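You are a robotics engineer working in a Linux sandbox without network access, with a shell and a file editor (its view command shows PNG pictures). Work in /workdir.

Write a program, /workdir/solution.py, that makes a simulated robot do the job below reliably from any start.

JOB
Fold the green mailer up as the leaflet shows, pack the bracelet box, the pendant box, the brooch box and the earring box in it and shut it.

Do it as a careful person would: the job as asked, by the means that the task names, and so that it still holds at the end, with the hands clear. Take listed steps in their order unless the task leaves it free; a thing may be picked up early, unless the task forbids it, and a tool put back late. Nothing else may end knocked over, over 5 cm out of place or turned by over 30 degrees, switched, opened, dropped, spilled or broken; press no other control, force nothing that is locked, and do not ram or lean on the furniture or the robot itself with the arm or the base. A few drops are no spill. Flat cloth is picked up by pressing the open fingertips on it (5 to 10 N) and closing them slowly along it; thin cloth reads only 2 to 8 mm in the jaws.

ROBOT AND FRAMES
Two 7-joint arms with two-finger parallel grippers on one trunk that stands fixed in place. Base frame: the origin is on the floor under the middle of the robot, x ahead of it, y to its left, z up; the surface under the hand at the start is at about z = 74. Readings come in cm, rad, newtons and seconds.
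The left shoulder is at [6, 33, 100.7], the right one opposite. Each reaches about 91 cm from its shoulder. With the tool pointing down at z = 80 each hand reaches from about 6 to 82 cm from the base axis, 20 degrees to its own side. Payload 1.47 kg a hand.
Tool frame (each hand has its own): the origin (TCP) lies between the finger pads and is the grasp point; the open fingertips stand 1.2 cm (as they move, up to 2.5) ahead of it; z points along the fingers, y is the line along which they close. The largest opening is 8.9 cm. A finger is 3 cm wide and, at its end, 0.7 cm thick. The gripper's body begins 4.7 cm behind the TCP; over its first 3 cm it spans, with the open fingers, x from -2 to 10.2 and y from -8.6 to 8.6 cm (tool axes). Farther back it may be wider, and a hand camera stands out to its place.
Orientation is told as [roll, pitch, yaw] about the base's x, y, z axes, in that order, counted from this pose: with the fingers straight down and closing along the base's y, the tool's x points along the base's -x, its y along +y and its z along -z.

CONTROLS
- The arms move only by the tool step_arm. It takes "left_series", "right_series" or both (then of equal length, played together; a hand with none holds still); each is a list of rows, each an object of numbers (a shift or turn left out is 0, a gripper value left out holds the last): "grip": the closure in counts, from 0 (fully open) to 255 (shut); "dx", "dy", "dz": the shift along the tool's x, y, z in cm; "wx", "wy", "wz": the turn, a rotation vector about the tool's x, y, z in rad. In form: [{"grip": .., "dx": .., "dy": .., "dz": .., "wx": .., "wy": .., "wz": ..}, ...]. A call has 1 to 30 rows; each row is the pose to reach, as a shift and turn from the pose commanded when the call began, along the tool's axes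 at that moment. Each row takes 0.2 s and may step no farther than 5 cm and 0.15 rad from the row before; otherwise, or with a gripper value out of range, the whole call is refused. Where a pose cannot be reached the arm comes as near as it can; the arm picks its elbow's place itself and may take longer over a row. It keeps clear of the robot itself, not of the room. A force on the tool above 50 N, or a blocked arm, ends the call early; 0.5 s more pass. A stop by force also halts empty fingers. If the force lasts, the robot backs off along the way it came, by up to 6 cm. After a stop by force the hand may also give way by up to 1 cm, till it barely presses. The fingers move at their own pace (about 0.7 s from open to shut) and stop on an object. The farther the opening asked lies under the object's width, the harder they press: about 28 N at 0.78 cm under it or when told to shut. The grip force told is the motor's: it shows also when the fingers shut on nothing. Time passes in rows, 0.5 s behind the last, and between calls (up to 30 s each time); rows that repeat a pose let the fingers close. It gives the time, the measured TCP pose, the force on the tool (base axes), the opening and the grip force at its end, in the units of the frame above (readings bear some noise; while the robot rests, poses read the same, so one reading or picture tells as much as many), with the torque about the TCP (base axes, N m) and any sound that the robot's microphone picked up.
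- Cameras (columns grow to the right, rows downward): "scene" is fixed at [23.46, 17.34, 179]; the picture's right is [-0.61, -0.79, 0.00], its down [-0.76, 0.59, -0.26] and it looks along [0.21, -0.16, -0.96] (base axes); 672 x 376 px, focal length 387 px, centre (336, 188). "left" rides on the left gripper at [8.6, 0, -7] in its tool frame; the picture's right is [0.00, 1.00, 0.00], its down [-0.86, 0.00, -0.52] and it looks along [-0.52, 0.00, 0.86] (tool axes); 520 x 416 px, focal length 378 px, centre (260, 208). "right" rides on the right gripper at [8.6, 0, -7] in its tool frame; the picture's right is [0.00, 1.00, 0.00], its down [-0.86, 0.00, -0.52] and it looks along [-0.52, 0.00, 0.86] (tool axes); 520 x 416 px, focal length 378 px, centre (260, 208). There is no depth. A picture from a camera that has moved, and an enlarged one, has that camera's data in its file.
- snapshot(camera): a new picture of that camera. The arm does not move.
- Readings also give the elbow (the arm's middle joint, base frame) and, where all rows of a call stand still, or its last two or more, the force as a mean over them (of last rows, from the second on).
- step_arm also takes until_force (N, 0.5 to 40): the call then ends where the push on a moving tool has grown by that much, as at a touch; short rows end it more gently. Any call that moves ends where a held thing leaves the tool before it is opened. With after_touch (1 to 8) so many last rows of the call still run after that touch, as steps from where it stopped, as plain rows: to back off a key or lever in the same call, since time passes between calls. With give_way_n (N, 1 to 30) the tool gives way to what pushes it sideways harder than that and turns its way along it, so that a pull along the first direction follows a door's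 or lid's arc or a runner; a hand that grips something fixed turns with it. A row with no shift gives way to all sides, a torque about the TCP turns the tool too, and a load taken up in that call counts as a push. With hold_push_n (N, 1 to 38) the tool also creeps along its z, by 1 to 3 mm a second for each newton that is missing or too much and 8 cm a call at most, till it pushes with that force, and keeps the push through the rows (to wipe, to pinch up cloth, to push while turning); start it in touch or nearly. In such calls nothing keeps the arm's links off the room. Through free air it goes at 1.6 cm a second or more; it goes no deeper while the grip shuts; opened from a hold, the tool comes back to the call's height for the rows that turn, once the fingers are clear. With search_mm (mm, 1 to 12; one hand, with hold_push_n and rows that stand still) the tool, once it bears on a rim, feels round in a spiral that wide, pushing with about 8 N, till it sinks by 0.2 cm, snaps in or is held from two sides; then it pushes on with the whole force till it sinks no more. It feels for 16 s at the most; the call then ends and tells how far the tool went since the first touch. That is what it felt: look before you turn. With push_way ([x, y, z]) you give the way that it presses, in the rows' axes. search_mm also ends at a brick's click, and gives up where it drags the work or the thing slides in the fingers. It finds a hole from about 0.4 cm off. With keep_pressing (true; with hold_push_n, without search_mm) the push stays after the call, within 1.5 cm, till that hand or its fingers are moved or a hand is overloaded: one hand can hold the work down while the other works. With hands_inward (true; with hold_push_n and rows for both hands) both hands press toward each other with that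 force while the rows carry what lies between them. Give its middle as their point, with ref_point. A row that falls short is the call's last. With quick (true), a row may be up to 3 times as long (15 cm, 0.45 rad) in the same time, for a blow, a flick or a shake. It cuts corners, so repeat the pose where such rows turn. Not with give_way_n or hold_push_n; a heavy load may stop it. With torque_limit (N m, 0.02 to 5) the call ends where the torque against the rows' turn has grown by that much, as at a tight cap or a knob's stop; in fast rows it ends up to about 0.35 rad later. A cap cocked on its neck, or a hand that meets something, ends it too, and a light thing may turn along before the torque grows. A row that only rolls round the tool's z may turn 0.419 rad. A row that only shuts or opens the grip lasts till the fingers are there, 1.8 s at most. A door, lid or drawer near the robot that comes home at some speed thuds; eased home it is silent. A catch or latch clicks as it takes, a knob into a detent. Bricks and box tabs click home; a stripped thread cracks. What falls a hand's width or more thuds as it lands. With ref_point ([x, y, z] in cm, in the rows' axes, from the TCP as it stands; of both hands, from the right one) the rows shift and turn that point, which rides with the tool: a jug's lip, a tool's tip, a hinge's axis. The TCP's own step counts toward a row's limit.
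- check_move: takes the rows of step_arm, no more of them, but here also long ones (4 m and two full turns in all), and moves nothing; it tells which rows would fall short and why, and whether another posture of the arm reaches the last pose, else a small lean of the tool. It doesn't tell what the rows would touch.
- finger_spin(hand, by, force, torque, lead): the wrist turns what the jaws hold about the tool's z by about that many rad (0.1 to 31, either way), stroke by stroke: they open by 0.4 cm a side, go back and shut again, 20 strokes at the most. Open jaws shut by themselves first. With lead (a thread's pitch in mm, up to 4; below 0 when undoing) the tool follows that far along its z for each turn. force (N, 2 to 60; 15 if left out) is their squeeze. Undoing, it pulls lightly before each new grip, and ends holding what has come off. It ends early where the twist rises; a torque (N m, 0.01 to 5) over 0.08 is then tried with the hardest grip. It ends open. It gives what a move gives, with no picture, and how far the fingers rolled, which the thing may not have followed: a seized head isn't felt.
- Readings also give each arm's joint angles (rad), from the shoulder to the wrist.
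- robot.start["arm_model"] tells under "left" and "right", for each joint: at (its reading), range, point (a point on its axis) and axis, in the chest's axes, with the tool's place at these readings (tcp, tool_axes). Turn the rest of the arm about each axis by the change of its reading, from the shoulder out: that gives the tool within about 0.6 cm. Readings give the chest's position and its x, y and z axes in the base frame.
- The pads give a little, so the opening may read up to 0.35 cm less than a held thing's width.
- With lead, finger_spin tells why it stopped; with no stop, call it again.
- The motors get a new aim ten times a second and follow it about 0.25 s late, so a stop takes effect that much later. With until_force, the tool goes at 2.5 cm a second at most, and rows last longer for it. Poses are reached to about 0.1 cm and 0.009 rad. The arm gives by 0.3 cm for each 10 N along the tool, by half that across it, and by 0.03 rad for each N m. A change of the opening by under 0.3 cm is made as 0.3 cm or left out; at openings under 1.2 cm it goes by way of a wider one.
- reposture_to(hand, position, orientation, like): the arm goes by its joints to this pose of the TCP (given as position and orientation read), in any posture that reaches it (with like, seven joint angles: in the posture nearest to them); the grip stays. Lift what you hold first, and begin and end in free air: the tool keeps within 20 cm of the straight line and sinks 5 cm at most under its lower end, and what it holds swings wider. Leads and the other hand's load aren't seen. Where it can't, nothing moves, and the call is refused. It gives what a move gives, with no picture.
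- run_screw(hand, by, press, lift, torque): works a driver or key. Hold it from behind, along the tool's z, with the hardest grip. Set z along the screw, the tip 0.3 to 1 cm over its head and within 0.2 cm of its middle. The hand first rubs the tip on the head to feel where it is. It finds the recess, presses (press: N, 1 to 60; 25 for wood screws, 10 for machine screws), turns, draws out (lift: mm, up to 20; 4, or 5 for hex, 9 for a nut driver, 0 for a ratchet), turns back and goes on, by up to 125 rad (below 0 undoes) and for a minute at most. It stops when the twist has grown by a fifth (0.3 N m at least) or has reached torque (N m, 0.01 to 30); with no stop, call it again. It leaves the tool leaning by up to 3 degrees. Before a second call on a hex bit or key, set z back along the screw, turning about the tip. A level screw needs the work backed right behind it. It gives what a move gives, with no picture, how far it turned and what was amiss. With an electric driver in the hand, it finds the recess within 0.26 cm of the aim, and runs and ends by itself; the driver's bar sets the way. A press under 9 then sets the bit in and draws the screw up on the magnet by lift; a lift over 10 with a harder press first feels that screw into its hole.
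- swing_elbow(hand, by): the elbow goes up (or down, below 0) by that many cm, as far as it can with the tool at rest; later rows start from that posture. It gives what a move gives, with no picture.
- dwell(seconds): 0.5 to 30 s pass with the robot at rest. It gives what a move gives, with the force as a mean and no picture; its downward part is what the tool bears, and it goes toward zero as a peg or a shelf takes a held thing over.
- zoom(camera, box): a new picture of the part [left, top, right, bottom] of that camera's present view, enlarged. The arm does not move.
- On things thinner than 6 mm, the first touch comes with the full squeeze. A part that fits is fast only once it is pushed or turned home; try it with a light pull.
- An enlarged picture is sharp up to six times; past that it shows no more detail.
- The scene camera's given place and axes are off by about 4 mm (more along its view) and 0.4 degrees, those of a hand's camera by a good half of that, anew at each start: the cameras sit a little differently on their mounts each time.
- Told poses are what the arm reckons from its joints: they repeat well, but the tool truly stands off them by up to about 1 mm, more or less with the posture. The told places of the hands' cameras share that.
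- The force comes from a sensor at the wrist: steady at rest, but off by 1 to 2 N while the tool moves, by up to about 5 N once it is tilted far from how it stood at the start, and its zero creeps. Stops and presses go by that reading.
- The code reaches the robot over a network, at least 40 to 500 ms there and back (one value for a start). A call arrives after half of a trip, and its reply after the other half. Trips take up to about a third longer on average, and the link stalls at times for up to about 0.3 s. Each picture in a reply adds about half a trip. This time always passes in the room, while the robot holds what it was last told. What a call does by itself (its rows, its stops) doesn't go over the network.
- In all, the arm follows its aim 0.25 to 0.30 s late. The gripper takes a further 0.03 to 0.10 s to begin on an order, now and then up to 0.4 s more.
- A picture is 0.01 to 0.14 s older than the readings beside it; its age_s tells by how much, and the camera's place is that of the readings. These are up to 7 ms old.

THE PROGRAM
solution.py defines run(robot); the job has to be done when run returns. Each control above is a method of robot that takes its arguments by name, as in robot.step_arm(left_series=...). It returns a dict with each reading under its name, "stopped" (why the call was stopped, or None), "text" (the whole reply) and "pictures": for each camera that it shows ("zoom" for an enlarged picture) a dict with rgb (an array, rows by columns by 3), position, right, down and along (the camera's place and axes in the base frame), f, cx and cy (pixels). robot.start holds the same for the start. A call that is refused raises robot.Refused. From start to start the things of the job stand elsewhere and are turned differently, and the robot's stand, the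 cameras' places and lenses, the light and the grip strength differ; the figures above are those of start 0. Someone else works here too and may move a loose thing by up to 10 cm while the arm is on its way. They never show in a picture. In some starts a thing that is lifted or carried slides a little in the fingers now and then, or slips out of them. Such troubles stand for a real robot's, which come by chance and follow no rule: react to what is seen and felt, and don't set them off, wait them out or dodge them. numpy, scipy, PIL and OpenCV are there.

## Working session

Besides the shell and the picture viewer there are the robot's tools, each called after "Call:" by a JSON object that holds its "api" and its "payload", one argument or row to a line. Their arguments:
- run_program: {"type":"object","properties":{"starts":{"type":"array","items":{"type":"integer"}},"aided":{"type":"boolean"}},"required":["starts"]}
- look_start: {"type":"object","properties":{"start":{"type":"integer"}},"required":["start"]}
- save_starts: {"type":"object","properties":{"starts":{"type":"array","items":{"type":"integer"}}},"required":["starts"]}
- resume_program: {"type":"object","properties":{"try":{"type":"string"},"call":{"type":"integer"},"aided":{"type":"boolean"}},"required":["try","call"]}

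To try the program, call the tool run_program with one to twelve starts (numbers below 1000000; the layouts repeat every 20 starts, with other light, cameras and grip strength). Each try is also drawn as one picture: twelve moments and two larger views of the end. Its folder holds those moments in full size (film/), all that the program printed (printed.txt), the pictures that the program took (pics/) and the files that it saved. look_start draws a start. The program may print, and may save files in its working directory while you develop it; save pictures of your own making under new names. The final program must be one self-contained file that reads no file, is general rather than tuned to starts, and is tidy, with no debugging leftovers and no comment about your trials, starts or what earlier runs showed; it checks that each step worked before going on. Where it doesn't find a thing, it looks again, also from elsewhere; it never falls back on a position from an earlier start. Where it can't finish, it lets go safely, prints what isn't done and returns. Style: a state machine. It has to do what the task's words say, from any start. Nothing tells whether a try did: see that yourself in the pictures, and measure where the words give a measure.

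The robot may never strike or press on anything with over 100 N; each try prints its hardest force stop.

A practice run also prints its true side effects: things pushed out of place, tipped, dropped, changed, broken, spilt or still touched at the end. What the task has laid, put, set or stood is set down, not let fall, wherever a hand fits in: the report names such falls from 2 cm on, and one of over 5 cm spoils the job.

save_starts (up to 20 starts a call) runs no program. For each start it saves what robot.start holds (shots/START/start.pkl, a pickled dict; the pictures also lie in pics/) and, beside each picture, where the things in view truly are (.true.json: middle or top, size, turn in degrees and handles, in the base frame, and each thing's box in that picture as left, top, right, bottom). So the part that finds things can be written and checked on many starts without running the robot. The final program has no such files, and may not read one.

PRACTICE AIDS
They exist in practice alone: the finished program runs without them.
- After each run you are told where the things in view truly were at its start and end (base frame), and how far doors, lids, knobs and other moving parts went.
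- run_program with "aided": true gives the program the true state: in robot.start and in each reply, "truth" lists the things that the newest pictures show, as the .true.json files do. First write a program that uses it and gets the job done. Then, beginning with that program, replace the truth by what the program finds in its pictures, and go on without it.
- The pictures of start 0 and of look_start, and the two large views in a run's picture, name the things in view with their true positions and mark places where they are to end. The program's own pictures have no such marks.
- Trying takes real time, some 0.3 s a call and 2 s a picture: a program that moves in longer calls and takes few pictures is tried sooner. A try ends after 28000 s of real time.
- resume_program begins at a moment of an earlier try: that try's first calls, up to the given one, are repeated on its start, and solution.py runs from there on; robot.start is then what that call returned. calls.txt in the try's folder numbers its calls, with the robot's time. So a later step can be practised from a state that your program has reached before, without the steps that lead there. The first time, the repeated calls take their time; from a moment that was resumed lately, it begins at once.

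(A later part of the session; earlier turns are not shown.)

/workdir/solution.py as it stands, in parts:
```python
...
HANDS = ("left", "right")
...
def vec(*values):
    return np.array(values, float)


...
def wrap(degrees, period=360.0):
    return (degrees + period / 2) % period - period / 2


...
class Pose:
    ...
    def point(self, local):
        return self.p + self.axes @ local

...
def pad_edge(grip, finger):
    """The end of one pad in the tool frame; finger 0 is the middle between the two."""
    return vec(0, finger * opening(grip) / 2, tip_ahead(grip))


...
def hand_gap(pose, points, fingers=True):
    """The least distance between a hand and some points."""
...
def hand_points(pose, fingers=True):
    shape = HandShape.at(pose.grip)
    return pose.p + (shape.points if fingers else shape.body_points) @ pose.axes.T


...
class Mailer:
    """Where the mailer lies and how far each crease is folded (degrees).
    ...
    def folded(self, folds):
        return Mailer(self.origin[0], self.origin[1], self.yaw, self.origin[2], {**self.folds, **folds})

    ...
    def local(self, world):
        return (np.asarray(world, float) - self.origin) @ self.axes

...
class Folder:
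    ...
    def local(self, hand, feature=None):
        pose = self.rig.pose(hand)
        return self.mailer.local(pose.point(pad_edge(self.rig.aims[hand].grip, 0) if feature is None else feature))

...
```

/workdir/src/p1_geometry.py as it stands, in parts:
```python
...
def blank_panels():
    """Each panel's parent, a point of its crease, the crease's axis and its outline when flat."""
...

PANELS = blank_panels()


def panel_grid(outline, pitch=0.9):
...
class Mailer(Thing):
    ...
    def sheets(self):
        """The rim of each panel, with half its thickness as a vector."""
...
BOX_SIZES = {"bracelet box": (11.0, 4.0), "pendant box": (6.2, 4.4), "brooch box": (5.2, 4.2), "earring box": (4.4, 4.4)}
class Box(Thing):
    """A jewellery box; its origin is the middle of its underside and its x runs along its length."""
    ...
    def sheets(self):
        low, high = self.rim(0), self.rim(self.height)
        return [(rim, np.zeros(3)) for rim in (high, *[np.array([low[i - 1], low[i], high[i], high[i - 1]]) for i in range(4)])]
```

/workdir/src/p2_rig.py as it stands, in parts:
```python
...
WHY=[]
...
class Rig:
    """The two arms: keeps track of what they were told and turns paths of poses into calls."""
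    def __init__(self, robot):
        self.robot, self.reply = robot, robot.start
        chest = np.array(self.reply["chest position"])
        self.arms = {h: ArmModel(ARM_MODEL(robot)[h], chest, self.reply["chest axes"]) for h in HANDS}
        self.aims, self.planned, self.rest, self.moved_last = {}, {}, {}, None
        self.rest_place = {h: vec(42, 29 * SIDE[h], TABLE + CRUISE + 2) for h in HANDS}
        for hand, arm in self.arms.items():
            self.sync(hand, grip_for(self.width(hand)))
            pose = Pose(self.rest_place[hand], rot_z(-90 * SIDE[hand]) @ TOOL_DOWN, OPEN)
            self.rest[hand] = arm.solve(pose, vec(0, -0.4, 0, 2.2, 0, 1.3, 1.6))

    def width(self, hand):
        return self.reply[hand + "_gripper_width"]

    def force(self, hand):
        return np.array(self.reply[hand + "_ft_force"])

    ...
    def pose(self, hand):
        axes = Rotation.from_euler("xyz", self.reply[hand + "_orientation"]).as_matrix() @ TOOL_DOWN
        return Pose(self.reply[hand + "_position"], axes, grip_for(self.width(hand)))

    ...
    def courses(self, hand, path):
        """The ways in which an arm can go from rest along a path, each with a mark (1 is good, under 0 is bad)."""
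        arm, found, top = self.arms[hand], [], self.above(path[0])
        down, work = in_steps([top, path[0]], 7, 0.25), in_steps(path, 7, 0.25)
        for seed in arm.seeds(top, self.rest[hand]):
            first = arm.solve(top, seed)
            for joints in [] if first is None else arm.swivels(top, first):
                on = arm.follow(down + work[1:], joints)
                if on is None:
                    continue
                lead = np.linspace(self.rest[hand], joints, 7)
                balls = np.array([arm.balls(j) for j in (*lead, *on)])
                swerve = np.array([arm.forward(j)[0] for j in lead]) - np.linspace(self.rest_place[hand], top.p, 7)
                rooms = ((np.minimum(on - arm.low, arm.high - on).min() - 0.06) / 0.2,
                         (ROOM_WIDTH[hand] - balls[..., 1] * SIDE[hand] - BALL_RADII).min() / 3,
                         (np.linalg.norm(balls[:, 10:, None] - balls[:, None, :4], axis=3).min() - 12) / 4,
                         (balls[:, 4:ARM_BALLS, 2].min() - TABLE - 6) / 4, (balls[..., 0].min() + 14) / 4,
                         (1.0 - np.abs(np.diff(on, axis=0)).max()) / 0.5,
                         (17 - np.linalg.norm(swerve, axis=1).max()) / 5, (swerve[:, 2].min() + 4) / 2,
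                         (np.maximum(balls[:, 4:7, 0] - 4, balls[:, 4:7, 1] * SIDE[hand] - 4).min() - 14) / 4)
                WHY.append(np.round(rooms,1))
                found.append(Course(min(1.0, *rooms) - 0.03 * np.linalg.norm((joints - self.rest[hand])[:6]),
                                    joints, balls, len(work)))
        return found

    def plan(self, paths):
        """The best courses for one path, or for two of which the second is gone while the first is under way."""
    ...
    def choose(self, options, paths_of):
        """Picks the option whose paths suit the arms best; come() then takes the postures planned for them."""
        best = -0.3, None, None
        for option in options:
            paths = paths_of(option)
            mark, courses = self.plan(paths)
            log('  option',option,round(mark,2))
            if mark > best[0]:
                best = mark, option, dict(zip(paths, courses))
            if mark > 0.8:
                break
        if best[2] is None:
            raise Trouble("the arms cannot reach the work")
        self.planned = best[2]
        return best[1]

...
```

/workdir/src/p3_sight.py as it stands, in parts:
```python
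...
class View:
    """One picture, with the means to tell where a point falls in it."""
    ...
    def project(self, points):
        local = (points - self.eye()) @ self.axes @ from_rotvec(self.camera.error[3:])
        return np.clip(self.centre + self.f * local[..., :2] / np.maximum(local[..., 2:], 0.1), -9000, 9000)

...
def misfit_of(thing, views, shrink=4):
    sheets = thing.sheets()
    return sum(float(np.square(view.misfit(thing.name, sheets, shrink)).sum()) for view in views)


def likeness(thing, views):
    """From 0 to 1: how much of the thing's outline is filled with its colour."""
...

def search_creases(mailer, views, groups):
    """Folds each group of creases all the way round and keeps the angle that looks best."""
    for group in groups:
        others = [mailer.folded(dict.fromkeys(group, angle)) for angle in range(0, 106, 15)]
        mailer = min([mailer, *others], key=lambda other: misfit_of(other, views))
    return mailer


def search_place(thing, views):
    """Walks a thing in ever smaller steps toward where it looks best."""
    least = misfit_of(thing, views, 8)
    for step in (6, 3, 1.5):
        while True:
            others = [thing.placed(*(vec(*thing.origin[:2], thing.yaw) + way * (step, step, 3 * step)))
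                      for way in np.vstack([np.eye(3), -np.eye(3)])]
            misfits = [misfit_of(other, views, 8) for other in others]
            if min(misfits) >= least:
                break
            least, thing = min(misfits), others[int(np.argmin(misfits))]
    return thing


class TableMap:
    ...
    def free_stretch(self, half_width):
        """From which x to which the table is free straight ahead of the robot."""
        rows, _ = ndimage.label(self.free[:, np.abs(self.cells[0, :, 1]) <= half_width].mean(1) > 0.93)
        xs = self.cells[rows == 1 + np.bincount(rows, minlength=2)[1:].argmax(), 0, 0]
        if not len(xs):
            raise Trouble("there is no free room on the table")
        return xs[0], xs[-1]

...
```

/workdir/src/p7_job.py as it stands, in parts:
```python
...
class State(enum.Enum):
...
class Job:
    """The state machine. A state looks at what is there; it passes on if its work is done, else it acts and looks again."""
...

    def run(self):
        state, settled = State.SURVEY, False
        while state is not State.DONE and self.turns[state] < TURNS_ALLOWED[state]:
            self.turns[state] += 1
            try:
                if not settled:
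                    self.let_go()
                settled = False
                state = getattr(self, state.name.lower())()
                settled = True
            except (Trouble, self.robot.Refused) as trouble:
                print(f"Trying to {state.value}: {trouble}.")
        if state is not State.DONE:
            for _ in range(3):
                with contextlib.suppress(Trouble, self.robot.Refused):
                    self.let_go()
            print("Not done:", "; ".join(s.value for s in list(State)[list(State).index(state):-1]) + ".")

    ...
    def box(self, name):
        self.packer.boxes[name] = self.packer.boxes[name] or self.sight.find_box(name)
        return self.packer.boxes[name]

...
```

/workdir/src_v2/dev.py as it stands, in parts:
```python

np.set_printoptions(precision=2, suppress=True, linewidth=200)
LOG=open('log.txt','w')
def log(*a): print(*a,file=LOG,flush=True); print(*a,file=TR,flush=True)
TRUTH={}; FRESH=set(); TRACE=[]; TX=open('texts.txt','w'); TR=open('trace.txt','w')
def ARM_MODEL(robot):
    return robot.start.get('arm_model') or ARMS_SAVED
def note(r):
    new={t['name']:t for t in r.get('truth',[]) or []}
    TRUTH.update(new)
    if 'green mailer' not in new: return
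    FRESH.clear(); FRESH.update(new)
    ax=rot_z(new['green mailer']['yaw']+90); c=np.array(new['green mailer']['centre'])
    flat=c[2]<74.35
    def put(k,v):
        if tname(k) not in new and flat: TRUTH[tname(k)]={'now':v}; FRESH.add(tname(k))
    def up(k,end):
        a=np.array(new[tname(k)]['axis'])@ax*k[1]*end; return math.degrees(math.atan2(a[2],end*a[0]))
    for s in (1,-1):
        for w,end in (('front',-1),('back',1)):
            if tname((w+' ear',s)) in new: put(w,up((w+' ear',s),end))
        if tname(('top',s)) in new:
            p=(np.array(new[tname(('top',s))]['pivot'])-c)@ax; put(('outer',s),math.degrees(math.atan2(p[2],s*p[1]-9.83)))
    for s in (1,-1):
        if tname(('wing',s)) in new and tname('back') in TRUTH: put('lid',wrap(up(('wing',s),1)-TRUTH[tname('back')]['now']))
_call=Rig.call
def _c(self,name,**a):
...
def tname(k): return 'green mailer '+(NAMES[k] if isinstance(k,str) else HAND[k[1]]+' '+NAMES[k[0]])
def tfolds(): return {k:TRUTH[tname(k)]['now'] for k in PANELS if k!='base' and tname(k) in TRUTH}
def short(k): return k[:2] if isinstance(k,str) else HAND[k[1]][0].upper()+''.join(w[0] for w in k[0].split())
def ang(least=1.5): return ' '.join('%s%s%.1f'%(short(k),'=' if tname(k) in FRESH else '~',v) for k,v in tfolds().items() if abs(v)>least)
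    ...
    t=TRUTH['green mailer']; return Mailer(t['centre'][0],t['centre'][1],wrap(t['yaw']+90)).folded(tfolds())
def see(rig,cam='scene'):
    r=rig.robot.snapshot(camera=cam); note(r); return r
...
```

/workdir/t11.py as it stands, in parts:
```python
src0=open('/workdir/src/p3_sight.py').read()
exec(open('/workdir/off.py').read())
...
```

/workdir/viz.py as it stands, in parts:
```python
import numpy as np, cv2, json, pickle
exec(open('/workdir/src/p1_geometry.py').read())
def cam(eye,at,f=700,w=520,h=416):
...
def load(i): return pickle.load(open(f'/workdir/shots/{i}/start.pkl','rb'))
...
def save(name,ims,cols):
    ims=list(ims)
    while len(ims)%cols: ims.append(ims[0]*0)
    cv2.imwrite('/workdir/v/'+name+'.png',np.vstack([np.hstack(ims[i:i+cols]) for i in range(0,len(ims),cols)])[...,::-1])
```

```bash
cd /workdir && tail -1 src/dev.py > src/arms_saved.py && python3 - <<'E'
s=open('src/dev.py').read()
a=s.index('def note(r):'); b=s.index('_call=Rig.call'); note=s[a:b]
a=s.index("NAMES={"); b=s.index('def see('); names=s[a:b]
new='''

np.set_printoptions(precision=2, suppress=True, linewidth=200)
import pickle, time, traceback, base64, zlib
LOG=open('log.txt','w'); TX=open('texts.txt','w'); TR=open('trace.txt','w')
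def log(*a): print(*a,file=LOG,flush=True); print(*a,file=TR,flush=True)
def trace(*a): print(*a,file=TR,flush=True)
TRUTH={}; FRESH=set(); JOB=[]; NCALL=[0]; RESUME=None; STOP_AT=None; PICS=[]
'''+note+names+'''
class Proxy:
    def __init__(s,r):
        s.r=r; s.Refused=r.Refused; s.start=r.start
        if not r.start.get('arm_model'): s.start=dict(r.start); s.start['arm_model']=RESUME['arms']
    def __getattr__(s,name):
        def f(**a):
            NCALL[0]+=1; old={n:t['centre'] for n,t in TRUTH.items() if n in (*BOX_SIZES,'green mailer')}
            r=getattr(s.r,name)(**a); note(r); print('#',NCALL[0],name,r['text'],file=TX,flush=True)
            if name=='snapshot':
                PICS.append(dict(n=NCALL[0],cam=a['camera'],pic={k:np.array(v) for k,v in dict(r['pictures'][a['camera']]).items()},reply={k:v for k,v in JOB[0].rig.reply.items() if k.startswith(('left_','right_'))})); del PICS[:-9]
                return r
            j=JOB[0]; j.rig.reply=r; m=j.folder.mailer or Mailer(0,0,0)
            for h in HANDS:
                if h+'_series' in a or a.get('hand')==h:
                    p=j.rig.pose(h); t=TRUTH.get('green mailer')
                    trace('   #%d'%NCALL[0],name[:4],h[0],len(a.get(h+'_series',[])),m.local(p.point(pad_edge(p.grip,0))),'F',np.round(j.rig.force(h)@m.axes,1),'w%.2f'%j.rig.width(h),
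                          *['%s=%g'%(k[:5],v) for k,v in a.items() if k in('hold_push_n','until_force')],*(['|',m.local(t['centre']),'%.0f'%wrap(t['yaw']+90-m.yaw),ang()] if t else []))
            for l in r['text'].split('\\n'):
                if 'out of reach' in l: log('   SHORT #%d'%NCALL[0],l[40:160])
                if l.startswith('heard'): log('   #%d'%NCALL[0],l)
            if r.get('stopped') and not ('until_force' in a and 'limit' not in r['stopped']): (trace if 'left the tool' in r['stopped'] and not j.packer.holder else log)('   STOP #%d'%NCALL[0],r['stopped'][:90])
            for n,c in old.items():
                d=np.linalg.norm(np.array(TRUTH[n]['centre'])-c)
                if d>1.5: trace('   MOVED #%d'%NCALL[0],n,c,TRUTH[n]['centre'])
            return r
        return f
def thing_state(t): return t and (t.name,*t.origin,t.yaw,dict(t.folds))
def thing_from(s): return s and (Mailer(s[1],s[2],s[4]).folded(s[5]) if s[0]=='mailer' else Box(s[0],s[1:4],s[4]))
def job_state(j,name):
    return dict(state=name,n=NCALL[0],arms=j.robot.start['arm_model'],mailer=thing_state(j.folder.mailer),boxes={n:thing_state(b) for n,b in j.packer.boxes.items()},
        cams={n:(c.error,c.wood) for n,c in j.sight.cameras.items()},free=np.packbits(j.sight.table.free),done=set(j.done),overfold=dict(j.overfold),places=[thing_state(j.flat_place),thing_state(j.bench)])
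def restore(j,s):
    NCALL[0]=s['n']; j.folder.mailer=thing_from(s['mailer']); j.packer.boxes={n:thing_from(b) for n,b in s['boxes'].items()}
    for n,c in j.sight.cameras.items(): c.error,c.wood=s['cams'][n]
    j.sight.table.free=np.unpackbits(s['free'])[:170*250].reshape(170,250)>0; j.done=s['done']; j.overfold=s['overfold']; j.flat_place,j.bench=map(thing_from,s['places'])
STATES={}
class Halt(Exception): pass
def wrap_state(name):
    f=getattr(Job,name)
    def g(j):
        STATES[NCALL[0]]=job_state(j,name); pickle.dump(STATES,open('states.pkl','wb'))
        if STOP_AT==name: raise Halt()
        log('%s #%d t%.0f'%(name.upper(),NCALL[0],j.rig.reply['time_s']))
        try: return f(j)
        except Exception as e:
            log('  !!',repr(e)[:150],'#%d'%NCALL[0]); pickle.dump(PICS,open('pics_%d.pkl'%NCALL[0],'wb'))
            if not isinstance(e,Trouble): log(traceback.format_exc()[-700:])
            raise
    setattr(Job,name,g)
for _s in list(State)[:-1]: wrap_state(_s.name.lower())
def after(cls,name,show):
    f=getattr(cls,name)
    def g(*a,**k):
        r=f(*a,**k); show(r,*a); return r
    setattr(cls,name,g)
def show_mailer(m,sight,guess=None,groups=()):
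    t=TRUTH.get('green mailer'); T=tfolds()
    log('   seen',np.round(vec(*m.origin[:2],m.yaw),1),*(['err',np.round(vec(*(m.origin[:2]-t['centre'][:2]),wrap(m.yaw-t['yaw']-90)),1)] if t else []),
        *['%s %.0f%s'%(short(k),m.folds[k],'(%.0f)'%T[k] if tname(k) in FRESH else '') for k in dict.fromkeys(itertools.chain(*groups))])
    trace('   truth',ang())
    if KEEP: pickle.dump(PICS[-3:],open('look_%d.pkl'%NCALL[0],'wb'))
KEEP=False
after(Sight,'find_mailer',show_mailer); after(Sight,'survey',lambda r,s,n: (show_mailer(r[0],s),log('   stretch',s.table.free_stretch(14))))
def show_box(b,s,name,views):
    t=TRUTH.get(name); trace('   box',name,len(views),b and np.round(vec(*b.origin[:2],b.yaw),1),*(['err',np.round(vec(*(b.origin[:2]-t['centre'][:2]),wrap(b.yaw-t['yaw'],90)),1)] if t and b else []))
after(Sight,'box_in',show_box)
after(Packer,'slide_in_hand',lambda r,*a: trace('   slide',r))
def show_put(r,p,box,*a):
    t=TRUTH.get(box.name); m=JOB[0].folder.mailer
    log('   put',box.name,r,np.round(box.origin[:2]),*([m.local(t['centre']),'%.0f'%wrap(t['yaw']-m.yaw,90)] if t else []))
after(Packer,'pack_box',show_put); after(Packer,'shift_box',show_put)
_choose=Rig.choose
def choose(rig,options,paths_of):
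    marks=[]; plan=rig.plan
    def p(paths): r=plan(paths); marks.append(round(r[0],1)); return r
    rig.plan=p
    try: r=_choose(rig,options,paths_of); return r
    finally:
        del rig.plan
        if marks: (log if max(marks)<0.1 else trace)('   marks',*marks)
Rig.choose=choose
def run(robot):
    note(robot.start); t0=time.time(); j=Job(Proxy(robot)); JOB.append(j)
    try:
        if RESUME: restore(j,RESUME); j.run(State[RESUME['state'].upper()])
        else: j.run()
    except Halt: pass
    log('END #%d t%.0f real %.0f cpu %.0f'%(NCALL[0],j.rig.reply['time_s'],time.time()-t0,time.process_time()),ang())
'''
open('src/dev.py','w').write(new)
s=open('src/p2_rig.py').read()
s=s.replace("ARM_MODEL(robot)[h]","self.reply[\"arm_model\"][h]").replace("WHY=[]\n","").replace("                WHY.append(np.round(rooms,1))\n","").replace("            log('  option',option,round(mark,2))\n","")
open('src/p2_rig.py','w').write(s)
s=open('src/p7_job.py').read()
s=s.replace('''    def run(self):
        state, settled = State.SURVEY, False''','''    def run(self, state=State.SURVEY):
        settled = False''')
open('src/p7_job.py','w').write(s)
E
cat > mk.sh <<'E'
#!/bin/bash
# ./mk.sh [final] | ./mk.sh [stop=STATE] [resume=RUN:CALL] [keep]
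cd /workdir; cat src/p[1-7]_*.py > solution.py
if [ "$1" != final ]; then cat src/dev.py >> solution.py
python3 - "$@" <<'P' >> solution.py
import sys,pickle,glob,base64,zlib
for a in sys.argv[1:]:
    k,_,v=a.partition('=')
    if k=='stop': print('STOP_AT=%r'%v)
    if k=='keep': print('KEEP=True')
    if k=='add': print(open(v).read())
    if k=='resume':
        r,n=v.split(':'); s=pickle.load(open(glob.glob('runs/%s*/states.pkl'%r)[0],'rb'))[int(n)]
        print('RESUME=pickle.loads(zlib.decompress(base64.b64decode(%r)))'%base64.b64encode(zlib.compress(pickle.dumps(s))).decode())
P
fi
python3 -c "import ast;ast.parse(open('solution.py').read())"; python3 -m pyflakes solution.py 2>/dev/null | head
E
cat > lg.sh <<'E'
#!/bin/bash
# ./lg.sh [run prefix] : compact logs
cd /workdir; p=${1:-$(ls runs|tail -1|cut -c1-3)}
for d in runs/$p*; do echo "== $d"; sed 's/np.float64//g; s/  */ /g; s/\[ /[/g; s/ \]/]/g; s/\. / /g; s/\.\]/]/g' $d/log.txt | awk '/^[A-Z]/{printf "\n"} {printf "%s",$0}'; echo; done
E
cat > tr.sh <<'E'
#!/bin/bash
# ./tr.sh run from to [hide regex]
cd /workdir; awk -v a=$2 -v b=$3 'match($0,/#[0-9]+/){n=substr($0,RSTART+1,RLENGTH-1)+0} n>=a&&n<=b' runs/$1*/trace.txt | sed 's/ [A-Za-z]*~[-0-9.]*//g; s/  */ /g; s/\[ /[/g; s/ \]/]/g; s/\. / /g; s/\.\]/]/g; s/ step / /' | if [ -n "$4" ]; then sed -E "s/ ($4)=[-0-9.]*//g"; else cat; fi
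E
chmod +x *.sh
cat > off.py <<'E'
exec(open('/workdir/viz.py').read())
import glob
exec(''.join(open(f).read() for f in sorted(glob.glob('/workdir/src/p[2-7]_*.py'))))
np.set_printoptions(precision=2, suppress=True, linewidth=200)
class FR:
    Refused=KeyError
    def __init__(s,i): s.start=load(i)
def rig_of(i): return Rig(FR(i))
def hh(a,b): return min(hand_gap(a,hand_points(b)),hand_gap(b,hand_points(a)))
def thing_from(s): return s and (Mailer(s[1],s[2],s[4]).folded(s[5]) if s[0]=='mailer' else Box(s[0],s[1:4],s[4]))
def job_of(run,n=None):
    d=glob.glob('/workdir/runs/%s*'%run)[0]; S=pickle.load(open(d+'/states.pkl','rb')); s=S[max(k for k in S if n is None or k<=n)]
    r=FR(int(d.split('start')[1])%20); r.start['arm_model']=s['arms']; j=Job(r); j.dir=d
    j.folder.mailer=thing_from(s['mailer']); j.packer.boxes={n:thing_from(b) for n,b in s['boxes'].items()}
    for n,c in j.sight.cameras.items(): c.error,c.wood=s['cams'][n]
    j.sight.table.free=np.unpackbits(s['free'])[:170*250].reshape(170,250)>0; j.done=s['done']; j.overfold=s['overfold']; j.flat_place,j.bench=map(thing_from,s['places'])
    for h in HANDS: j.rig.reply[h+'_joint angles']=list(j.rig.rest[h])
    return j
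def views_from_file(j,name):
    V=[]; keep=j.rig.reply
    for d in pickle.load(open(j.dir+'/'+name,'rb')):
        j.rig.reply=d['reply']; v=View(j.sight.cameras[d['cam']],d['pic'],j.rig); v.rgb=d['pic']['rgb']; v.n=d['n']; V.append(v)
    j.rig.reply=keep
    return V
def overlay(v,thing,size=(520,416)):
    im=v.rgb.copy()
    for rim,_ in thing.sheets(): cv2.polylines(im,[np.round(v.project(rim)*16).astype(np.int32)],True,(255,0,0),1,cv2.LINE_AA,4)
    return cv2.resize(im,size)
E
./mk.sh keep; python3 -c "exec(open('off.py').read())"
```

```text
(no output)
```

Call:
{"api": "run_program", "payload": {
  "starts": [13],
  "aided": true
}}

```text
start 13: the program ran to its end; ended at 680 s after 394 calls; force stops 0; side effects: none; picture: runs/062_start13/film.png
truly, at the start (base frame, cm): green mailer middle [43.3, -3.0, 74.1], turned -85.0 degrees; bracelet box middle [55.6, 29.5, 74.8], turned 41.0 degrees; green mailer inside top [43.7, -3.0, 74.3], turned -85.0 degrees; pendant box middle [77.2, -25.9, 74.8], turned 49.0 degrees; brooch box middle [50.8, -37.5, 74.8], turned -171.0 degrees; earring box middle [34.5, 28.8, 74.8], turned -2.0 degrees; green mailer left inner wall middle [41.5, 16.2, 74.1], turned to 0.0 degrees (shut 90.0, open 0.0); green mailer left wall top middle [41.8, 13.0, 74.1], turned to 0.0 degrees (shut 90.0, open 0.0); green mailer right wall top middle [44.8, -19.0, 74.1], turned to 0.0 degrees (shut 90.0, open 0.0); green mailer right outer wall middle [44.5, -15.7, 74.1], turned to -0.0 degrees (shut 90.0, open 0.0); green mailer right inner wall middle [45.1, -22.2, 74.1], turned to 0.0 degrees (shut 90.0, open 0.0); green mailer left back ear middle [50.6, 9.7, 74.1], turned to 0.0 degrees (shut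 90.0, open 0.0); green mailer right front ear middle [36.0, -15.7, 74.1], turned to -0.0 degrees (shut 90.0, open 0.0); green mailer left outer wall middle [42.1, 9.7, 74.1], turned to -0.0 degrees (shut 90.0, open 0.0); green mailer right back ear middle [52.9, -14.1, 74.1], turned to 0.0 degrees (shut 90.0, open 0.0); green mailer left lid wing middle [59.3, 9.4, 74.1], turned to 0.0 degrees (shut 90.0, open 0.0)
truly, at the end (base frame, cm): green mailer middle [43.5, -11.9, 74.1], turned -90.0 degrees; bracelet box middle [55.3, 34.4, 74.8], turned 41.0 degrees; green mailer inside top [43.9, -11.9, 74.3], turned -90.0 degrees; pendant box middle [77.2, -25.9, 74.8], turned 49.0 degrees; brooch box middle [50.8, -37.5, 74.8], turned -171.0 degrees; earring box middle [40.1, 31.7, 74.8], turned -2.0 degrees; green mailer right lid wing middle [50.0, -22.7, 85.6], turned to 0.6 degrees (shut 90.0, open 0.0); green mailer tuck flap middle [50.5, -11.9, 93.6], turned to 1.0 degrees (shut 90.0, open 0.0); green mailer right inner wall middle [43.5, -30.4, 77.9], turned to 1.2 degrees (shut 90.0, open 0.0); green mailer lid middle [50.0, -11.9, 85.5], turned to 0.1 degrees (shut 90.0, open 0.0); green mailer right wall top middle [43.5, -27.5, 76.6], turned to 1.1 degrees (shut 90.0, open 0.0); green mailer right front ear middle [40.1, -21.8, 77.1], turned to 78.9 degrees (shut 90.0, open 0.0); green mailer right outer wall middle [43.5, -24.4, 75.3], turned to 22.8 degrees (shut 90.0, open 0.0); green mailer right back ear middle [50.7, -23.4, 76.9], turned to -33.7 degrees (shut 90.0, open 0.0); green mailer front wall middle [37.6, -11.9, 77.1], turned to 86.2 degrees (shut 90.0, open 0.0); green mailer back wall middle [49.4, -11.9, 77.1], turned to 85.7 degrees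 (shut 90.0, open 0.0)
truly, parts that move: green mailer left inner wall turns from 90 (shut) to 0 (open) degrees: 0 at the start, 0 to 12 on the way, 12 at the end; green mailer left wall top turns from 90 (shut) to 0 (open) degrees: 0 at the start, -0.2 to 4.4 on the way, 4.4 at the end; green mailer right wall top turns from 90 (shut) to 0 (open) degrees: 0 at the start, -0.3 to 6.1 on the way, 1.1 at the end; green mailer right outer wall turns from 90 (shut) to 0 (open) degrees: -0 at the start, -0 to 86.8 on the way, 22.8 at the end; green mailer right inner wall turns from 90 (shut) to 0 (open) degrees: 0 at the start, 0 to 3.7 on the way, 1.2 at the end; green mailer left back ear turns from 90 (shut) to 0 (open) degrees: 0 at the start, -57.3 to 135.1 on the way, 67.2 at the end; green mailer right front ear turns from 90 (shut) to 0 (open) degrees: -0 at the start, -37.1 to 154.4 on the way, 78.9 at the end; green mailer left outer wall turns from 90 (shut) to 0 (open) degrees: -0 at the start, -0 to 3.1 on the way, 0.2 at the end
Trying to roll the left wall down: the fingers read 0.00 cm on the side wall.
Trying to roll the left wall down: the mailer has moved.
Trying to roll the left wall down: the mailer has moved.
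Trying to roll the left wall down: the mailer has moved.
Trying to roll the left wall down: the mailer has moved.
Trying to roll the left wall down: the mailer has moved.
Not done: roll the left wall down; roll the right wall down; pack the boxes; fold the tuck flap; fold the lid's wings; shut the lid.
```

```bash
cd /workdir && ./lg.sh
```

```text
== runs/062_start13

SURVEY #4 t13 seen [43.3 -2.9 5.4] err [0 0.1 0.4] stretch ((28.0), (76.0))
CLEAR #23 t50 seen [43.3 -2.9 5.4] err [0 0.1 0.4] put bracelet box None [56 30] [15.45 36.05 0.8] 36
CLEAR #39 t80 seen [43.3 -2.9 5.4] err [0 0.1 0.4] put earring box None [34 29] [0.06 34.79 0.8] -7
CLEAR #58 t107 seen [43.3 -3 5.4] err [0 0 0.4]
BREAK_IN #64 t107 seen [43.3 -3 5.4] err [0 0 0.4] ba 0(-0) fr 0(0) li -1
BREAK_IN #99 t172 seen [44.2 -0.3 0.1] err [0 0 0.1] ba 28(29) fr 35(36) li 2
BACK_WALL #102 t172 seen [44.3 -0.3 0.1] err [0.1 0 0.1] ba 28(29) fr 35(36) li 2
BACK_WALL #129 t216 seen [44.2 -0.3 0] err [0 0 0] ba 80(83) fr 35(35) li 7(1)
BACK_WALL #159 t260 seen [44.2 -0.3 0] err [-0 0 0] ba 89(93) fr 36(35) li 8(2)
FRONT_WALL #162 t260 seen [44.2 -0.3 0] err [-0 0 0] ba 88(93) fr 36(35) li 10(2)
FRONT_WALL #188 t303 seen [45.4 -0.1 3] err [-0.1 0.1 -0] ba 85(92) fr 80(78) li 12(1)
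FRONT_WALL #214 t348 seen [46.3 0 4.4] err [-0 0 -0.6] ba 86(92) fr 108(88) li 10(1)
EARS #217 t348 seen [46.3 0.1 4.4] err [0 0.1 -0.6] ba 86(92) fr 87(88) li 10(1)
EARS #241 t398 seen [46.5 -0.1 1.6] err [-0 0 -0.4] ba 83(86) fr 84(83) li 5(1)
EARS #265 t448 seen [46.7 -0.1 2] err [0.1 0 -0] ba 86(87) fr 84(83) li 3(1)
EARS #280 t466 seen [44 -0 0.3] err [0 0.1 0.3] ba 85(86) fr 84(83) li 2(1)
LOOSEN #283 t466 seen [44 -0 0.4] err [0 0.1 0.4] ba 85(86) fr 84(83) li 2(1) Ro -3(1) Rt 3(-0) Ri 3(0)
LOOSEN #307 t518 seen [44.5 -0 -0.1] err [0.1 0.1 -0.1] ba 88 fr 83(82) li 2(0) Ro 43(40) Rt -2(1) Ri -2(1)
LEFT_WALL #310 t518 seen [44.5 -0 -0.1] err [0.1 0.1 -0.1] ba 88 fr 83(82) li 2(0) Lo -0(1) Lt 0(-0) Li 1(0) Ro 43(40) !! Trouble('the fingers read 0.00 cm on the side wall') #332
LEFT_WALL #339 t585 seen [43.5 -11.9 -0.1] err [-0 0 -0.1] ba 85(86) fr 87(86) li 2(0) Lo 5 Lt 1 Li 7 Ro 25(23) !! Trouble('the mailer has moved') #347
LEFT_WALL #350 t605 seen [43.5 -11.9 -0.1] err [-0 -0 -0.1] ba 85(86) fr 87(86) li 2(0) Lo 3 Lt 0 Li 10 Ro 25(23) !! Trouble('the mailer has moved') #358
LEFT_WALL #361 t624 seen [43.5 -11.9 -0] err [-0 0 -0] ba 85(86) fr 87(86) li 2(0) Lo 4 Lt -2 Li 12 Ro 25(23) !! Trouble('the mailer has moved') #369
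LEFT_WALL #372 t643 seen [43.5 -11.9 -0] err [-0 0 -0] ba 85(86) fr 87(86) li 2(0) Lo 2 Lt -2 Li 14 Ro 25(23) !! Trouble('the mailer has moved') #380
LEFT_WALL #383 t662 seen [43.5 -11.9 -0.1] err [-0 0 -0.1] ba 85(86) fr 87(86) li 2(0) Lo 3 Lt -0 Li 12 Ro 25(23) !! Trouble('the mailer has moved') #391
END #394 t680 real 818 cpu 33 fr=86.2 ba=85.7 Lfe~58.2 Lbe~67.2 Lt~4.4 Li~12.0 Rfe=78.9 Rbe=-33.7 Ro=22.8
```

```bash
cd /workdir && ./tr.sh 062 168 182 'li|tu|Lo|Ro'; ./tr.sh 062 226 262 'li|tu' | grep -v -e repo -e marks
```

```text
 #171 l 3 [-0.06 18.28 1.17] F [0 0.3 0.4] w8.19 | [0.01 -0.01 0.2] -0 fr=35.4 ba=93.0 Lbe=-33.5
 #172 l 8 [0.18 18.24 0.52] F [-6.9 -0.8 32.4] w8.80 hold_=33 | [0.01 -0.01 0.2] -0 fr=35.4 ba=92.9 Lbe=-33.5
 #173 repo r 0 [-15.32 3.45 26] F [-0.7 0.6 0] w8.90 | [0.01 -0.01 0.2] -0 fr=35.4 ba=92.9 Lbe=-33.5
 #174 r 9 [-14.43 3.52 4.07] F [-1.1 0.4 0.1] w0.00 | [0.01 -0.01 0.2] -0 fr=35.4 ba=92.9 Lbe=-33.5
 #175 r 20 [-2.95 3.47 3.82] F [-4.9 -1.1 0.6] w0.00 | [1.31 0.09 0.2] 3 fr=120.4 ba=92.5 Lbe=-33.5
 #176 r 3 [-2.19 3.51 3.31] F [-3.8 -0.8 2.6] w0.00 | [1.31 0.09 0.2] 3 fr=131.7 ba=92.5 Lbe=-33.5
 #177 r 3 [-1.78 3.55 2.91] F [-6.2 -2.8 8.9] w0.00 | [1.31 0.09 0.2] 3 fr=138.6 ba=92.5 Lfe=-3.2 Lbe=-33.5 Rfe=-3.2
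 #178 r 2 [-1.62 3.57 2.73] F [-7.9 -4.7 12] w0.00 | [1.31 0.09 0.2] 3 fr=141.5 ba=92.5 Lfe=-8.5 Lbe=-33.5 Rfe=-8.5
 #179 r 1 [-1.53 3.55 2.6] F [-8.4 -5.9 14.2] w0.00 | [1.31 0.09 0.2] 3 fr=143.6 ba=92.5 Lfe=-13.2 Lbe=-33.5 Rfe=-13.2
 #180 r 7 [-3.02 3.49 4.02] F [-2.2 0 0.7] w0.00 | [1.31 0.09 0.2] 3 fr=118.8 ba=92.5 Lfe=-2.6 Lbe=-33.5 Rfe=-2.6
 #181 r 8 [-7.32 3.51 4.85] F [-0.8 0.3 -0.1] w0.00 | [1.31 0.09 0.2] 3 fr=78.7 ba=92.5 Lfe=-2.6 Lbe=-33.5 Rfe=-2.6
 #182 r 1 [-8.83 3.47 4.81] F [-1.1 0.5 0.2] w0.00 | [1.31 0.09 0.2] 3 fr=78.7 ba=92.5 Lfe=-2.6 Lbe=-33.5 Rfe=-2.6
 #226 r 5 [-0.65 -3.05 1.14] F [-1.1 0.6 0.5] w0.00 | [-0.01 -0.05 0.2] 1 fr=87.7 ba=91.5 Lfe=-18.0 Rfe=-18.0 Rbe=-33.5
 #227 r 8 [-0.6 -2.97 0.38] F [-7.6 -8.5 29.8] w0.00 hold_=30 | [-0 0.05 0.1] 1 fr=87.7 ba=91.3 Lfe=-18.0 Rfe=-18.0 Rbe=-33.5
 #229 l 9 [-9.9 16.83 4.22] F [1.2 0 0.9] w0.00 | [-0 0.05 0.1] 1 fr=87.7 ba=91.3 Lfe=-18.0 Rfe=-18.0 Rbe=-33.5
 #230 l 17 [-2.27 9.86 1.25] F [0.7 0.4 1] w0.00 | [-0 0.05 0.1] 1 fr=87.0 ba=91.3 Lfe=89.3 Lbe=-33.5 Rfe=-18.0 Rbe=-33.5
 #231 l 6 [-2.1 6.46 1.32] F [1.4 0.4 0.8] w0.00 | [-0 0.05 0.1] 1 fr=84.3 ba=91.3 Lfe=148.2 Lbe=-33.5 Rfe=-18.0 Rbe=-33.5
 #232 l 7 [-2.28 17.88 3.31] F [1 -0.3 0.9] w0.00 | [-0 0.05 0.1] 1 fr=83.2 ba=91.3 Lfe=75.2 Rfe=-18.0 Rbe=-33.5
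 #233 l 21 [4.27 12.98 1.23] F [-0.2 1.8 0.9] w0.00 | [0.48 -0.19 0.1] -2 fr=83.2 ba=89.4 Lfe=75.1 Lbe=47.0 Rfe=-18.0
 #234 l 4 [2.34 9.84 1.42] F [1.4 0.4 0.4] w0.00 | [0.48 -0.19 0.1] -2 fr=83.2 ba=87.5 Lfe=75.1 Lbe=86.7 Rfe=-18.0
 #235 l 6 [2.16 6.45 1.55] F [1 0.5 0.3] w0.00 | [0.48 -0.19 0.1] -2 fr=83.2 ba=86.9 Lfe=75.1 Lbe=135.1 Rfe=-18.0
 #236 l 7 [2.33 17.85 3.37] F [1.3 -0.5 0.6] w0.00 | [0.48 -0.19 0.1] -2 fr=83.2 ba=85.9 Lfe=75.1 Lbe=67.8 Rfe=-18.0 Rbe=-33.5
 #237 l 7 [2.37 18.82 26.18] F [1.1 -0.4 0.7] w8.90 | [0.48 -0.19 0.1] -2 fr=83.2 ba=85.9 Lfe=75.1 Lbe=67.8 Rfe=-18.0 Rbe=-33.5
 #239 r 3 [-0.68 -3.08 0.5] F [-0.2 -0.3 2.2] w0.00 | [0.18 -0.17 0.1] -2 fr=83.2 ba=85.9 Lfe=75.1 Lbe=67.8 Rfe=-18.0 Rbe=-33.5
 #240 r 8 [-0.81 -3.35 25.8] F [-0.8 0.2 -0.1] w8.90 | [0.18 -0.17 0.1] -2 fr=83.2 ba=85.9 Lfe=75.1 Lbe=67.8 Rfe=-18.0 Rbe=-33.5
EARS #241 t398
 seen [46.5 -0.1 1.6] err [-0 0 -0.4] ba 83(86) fr 84(83) li 5(1)
 truth fr=83.1 ba=86.0 Lfe=75.1 Lbe=67.8 Rfe=-18.0
 #246 l 7 [-0.81 3.02 8.54] F [0.3 0.5 -0.2] w0.00 | [0.02 -0.04 0.1] 0 fr=83.2 ba=85.9 Lfe=75.1 Lbe=67.8
 #250 l 5 [-0.79 3 1.12] F [0.1 0.2 -0.1] w0.00 | [0.02 -0.04 0.1] 0 fr=83.2 ba=85.9 Lfe=75.1 Lbe=67.8 Rfe=-18.0 Rbe=-33.5
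 #251 l 8 [-0.67 2.91 0.3] F [-9.4 7.5 29.1] w0.00 hold_=30 | [0.12 -0.15 0.1] 0 fr=83.2 ba=85.9 Lfe=75.1 Lbe=67.8 Rfe=-18.0 Rbe=-33.5
 #253 r 9 [-9.96 -16.88 4.09] F [-0.9 0.6 -0.1] w0.00 | [0.12 -0.15 0.1] 0 fr=83.2 ba=85.9 Lfe=75.1 Lbe=67.8 Rfe=-18.0
 #254 r 17 [-2.39 -10.01 1.15] F [-2 -2.2 -0.4] w0.00 | [0.32 -0.15 0.1] 0 fr=85.7 ba=85.9 Lfe=75.1 Lbe=67.8 Rfe=92.7 Rbe=-33.5
 #255 r 6 [-2.19 -6.57 1.16] F [-0.7 -0.2 0.3] w0.00 | [0.32 -0.15 0.1] 0 fr=83.7 ba=85.9 Lfe=75.1 Lbe=67.8 Rfe=154.4 Rbe=-33.5
 #256 r 7 [-2.37 -17.94 3.12] F [-0.9 0.4 0.1] w0.00 | [0.32 -0.15 0.1] 0 fr=82.6 ba=85.9 Lfe=75.1 Lbe=67.8 Rfe=78.8 Rbe=-33.5
 #257 r 21 [4.1 -13.03 1.16] F [-1.1 0.5 0.3] w0.00 | [0.32 -0.15 0.1] 0 fr=82.6 ba=87.1 Lfe=75.1 Lbe=67.7 Rfe=78.8 Rbe=-33.8
 #258 r 4 [2.23 -9.95 1.23] F [-0.9 0.3 0.1] w0.00 | [0.32 -0.15 0.1] 0 fr=82.6 ba=87.1 Lfe=75.1 Lbe=67.7 Rfe=78.8 Rbe=-33.8
 #259 r 6 [2.07 -6.55 1.38] F [-1 0.2 0.5] w0.00 | [0.32 -0.15 0.1] 0 fr=82.6 ba=87.1 Lfe=75.1 Lbe=67.7 Rfe=78.8 Rbe=-33.8
 #260 r 7 [2.22 -17.94 3.23] F [-1.2 0.1 0.2] w0.00 | [0.32 -0.15 0.1] 0 fr=82.6 ba=87.1 Lfe=75.1 Lbe=67.7 Rfe=78.8 Rbe=-33.8
 #261 r 7 [2.23 -18.95 26.23] F [-1.1 -0.1 0.1] w8.90 | [0.32 -0.15 0.1] 0 fr=82.6 ba=87.1 Lfe=75.1 Lbe=67.7 Rfe=78.8 Rbe=-33.8
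```

```bash
cd /workdir && cat > t13.py <<'E'
exec(open('/workdir/off.py').read())
import time
j=job_of('062'); ims=[]
E=[(k,s) for k in('front ear','back ear') for s in(1,-1)]
for n in (132,162,191,217,244,268,310):
    j=job_of('062',n-1); V=views_from_file(j,'look_%d.pkl'%n); g=j.folder.mailer.folded({'lid':1,**dict.fromkeys(E,0)})
    for groups in ([('back',),('front',)]+[(e,) for e in E]+([(('outer',-1),)] if n>300 else []),):
        t0=time.time(); m=fit(search_creases(g,V,groups),V,[c[0] for c in groups])
        print(n,np.round([m.folds[c[0]] for c in groups]),'%.2f %.0f %.1fs'%(likeness(m,V),misfit_of(m,V),time.time()-t0))
    if n in(217,310): ims+=[overlay(v,m) for v in V]
save('a',ims,3)
E
python3 t13.py; grep -A1 "seen" runs/062*/trace.txt | grep truth | sed -n '7p;8p;10p;11p;13p;14p;17p'
```

```text
132 [ 83.  36.  -0.  -0. -12. -12.] 0.95 110 0.6s
162 [ 93.  35.   0.  -0. -34. -34.] 0.95 115 1.1s
191 [ 92. 104.  30. 105. -36. -36.] 0.95 194 1.6s
217 [ 92.  88.  22.  59. -33. -34.] 0.93 156 1.7s
244 [ 86.  84.  74.  -5.  61. -34.] 0.94 126 1.6s
268 [ 87.  84.  75.  95.  58. -34.] 0.94 116 1.5s
310 [ 88.  83.  97.  26.  53. -33.  38.] 0.94 116 1.8s
   truth fr=35.6 ba=28.6
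   truth fr=35.3 ba=83.1 Lbe=-11.1 Rbe=-11.1
   truth fr=35.3 ba=92.9 li=1.7 Lbe=-33.5 Rbe=-33.5
   truth fr=78.5 ba=92.3 Lfe=-2.6 Lbe=-33.5 Rfe=-2.6 Rbe~-33.5
   truth fr=87.7 ba=91.7 Lfe=-18.0 Lbe=-33.5 Rfe=-18.0 Rbe~-33.5
   truth fr=83.1 ba=86.0 Lfe=75.1 Lbe=67.8 Rfe=-18.0 Rbe~-33.5
   truth fr=83.1 ba=86.0 Lfe=75.1 Lbe=67.7 Rfe=78.8 Rbe~-33.8
```

View /workdir/v/a.png

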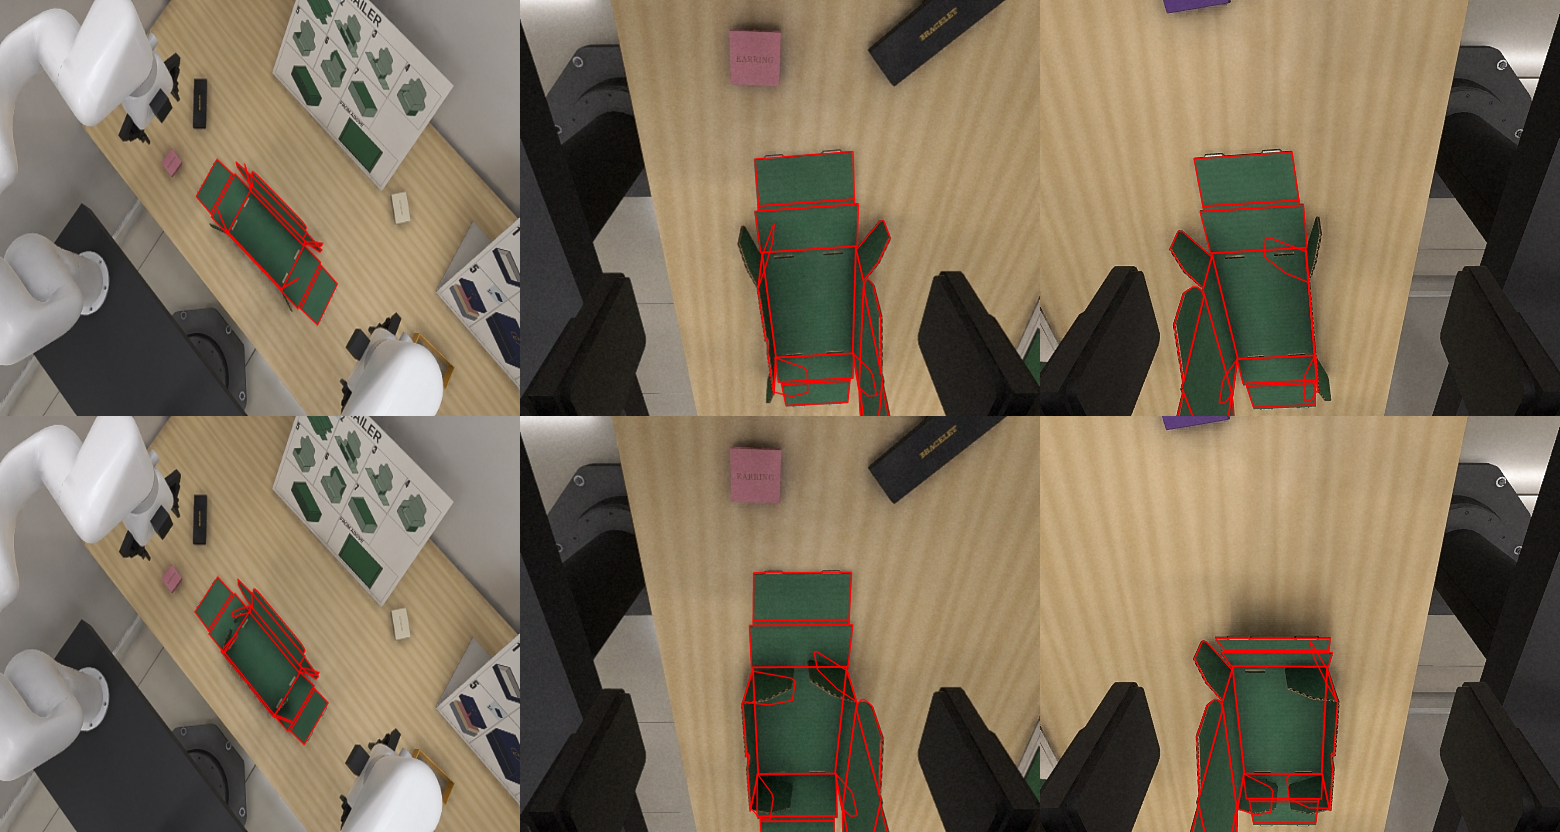

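```bash
cd /workdir && python3 - <<'E'
s=open('src/p3_sight.py').read()
a=s.index('def search_creases'); b=s.index('def search_place')
s=s[:a]+'''def search_creases(mailer, views, groups):
    """Folds each group of creases all the way round and keeps the angle that looks best; in doubt, the one it had."""
    for group in groups:
        was = mailer.folds[group[0]]
        others = [mailer.folded(dict.fromkeys(group, angle)) for angle in range(-48 if group[0] in EARS else 0, 103, 6)]
        mailer = min([mailer, *others], key=lambda other: misfit_of(other, views) + abs(other.folds[group[0]] - was) / 30)
    return mailer


'''+s[b:]
open('src/p3_sight.py','w').write(s)
s=open('src/p1_geometry.py').read()
s=s.replace('PANELS = blank_panels()\n','PANELS = blank_panels()\nEARS = [(ear, side) for side in (1, -1) for ear in ("front ear", "back ear")]\n')
open('src/p1_geometry.py','w').write(s)
s=open('t13.py').read().replace("dict.fromkeys(E,0)","dict.fromkeys(E,75)").replace("(132,162","(67,102,132,162")
open('t13.py','w').write(s)
E
python3 t13.py
```

```text
67 [-1. -1.  1.  1.  1.  0.] 0.96 111 0.7s
102 [28. 35.  0. -0. -1.  1.] 0.96 101 1.6s
132 [ 83.  35.  -0.  -0. -12. -12.] 0.95 110 1.3s
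162 [ 93.  35.   0.   0. -35. -35.] 0.95 115 1.4s
191 [ 92.  80.  70.  80. -35. -35.] 0.94 143 1.9s
217 [ 92.  88.  66.  78. -34. -34.] 0.93 155 2.0s
244 [ 86.  84.  74. -18.  63. -35.] 0.94 118 1.6s
268 [ 87.  84.  75.  75.  68. -35.] 0.94 116 1.4s
310 [ 88.  83.  73.  74.  52. -33.  38.] 0.94 116 1.7s
```

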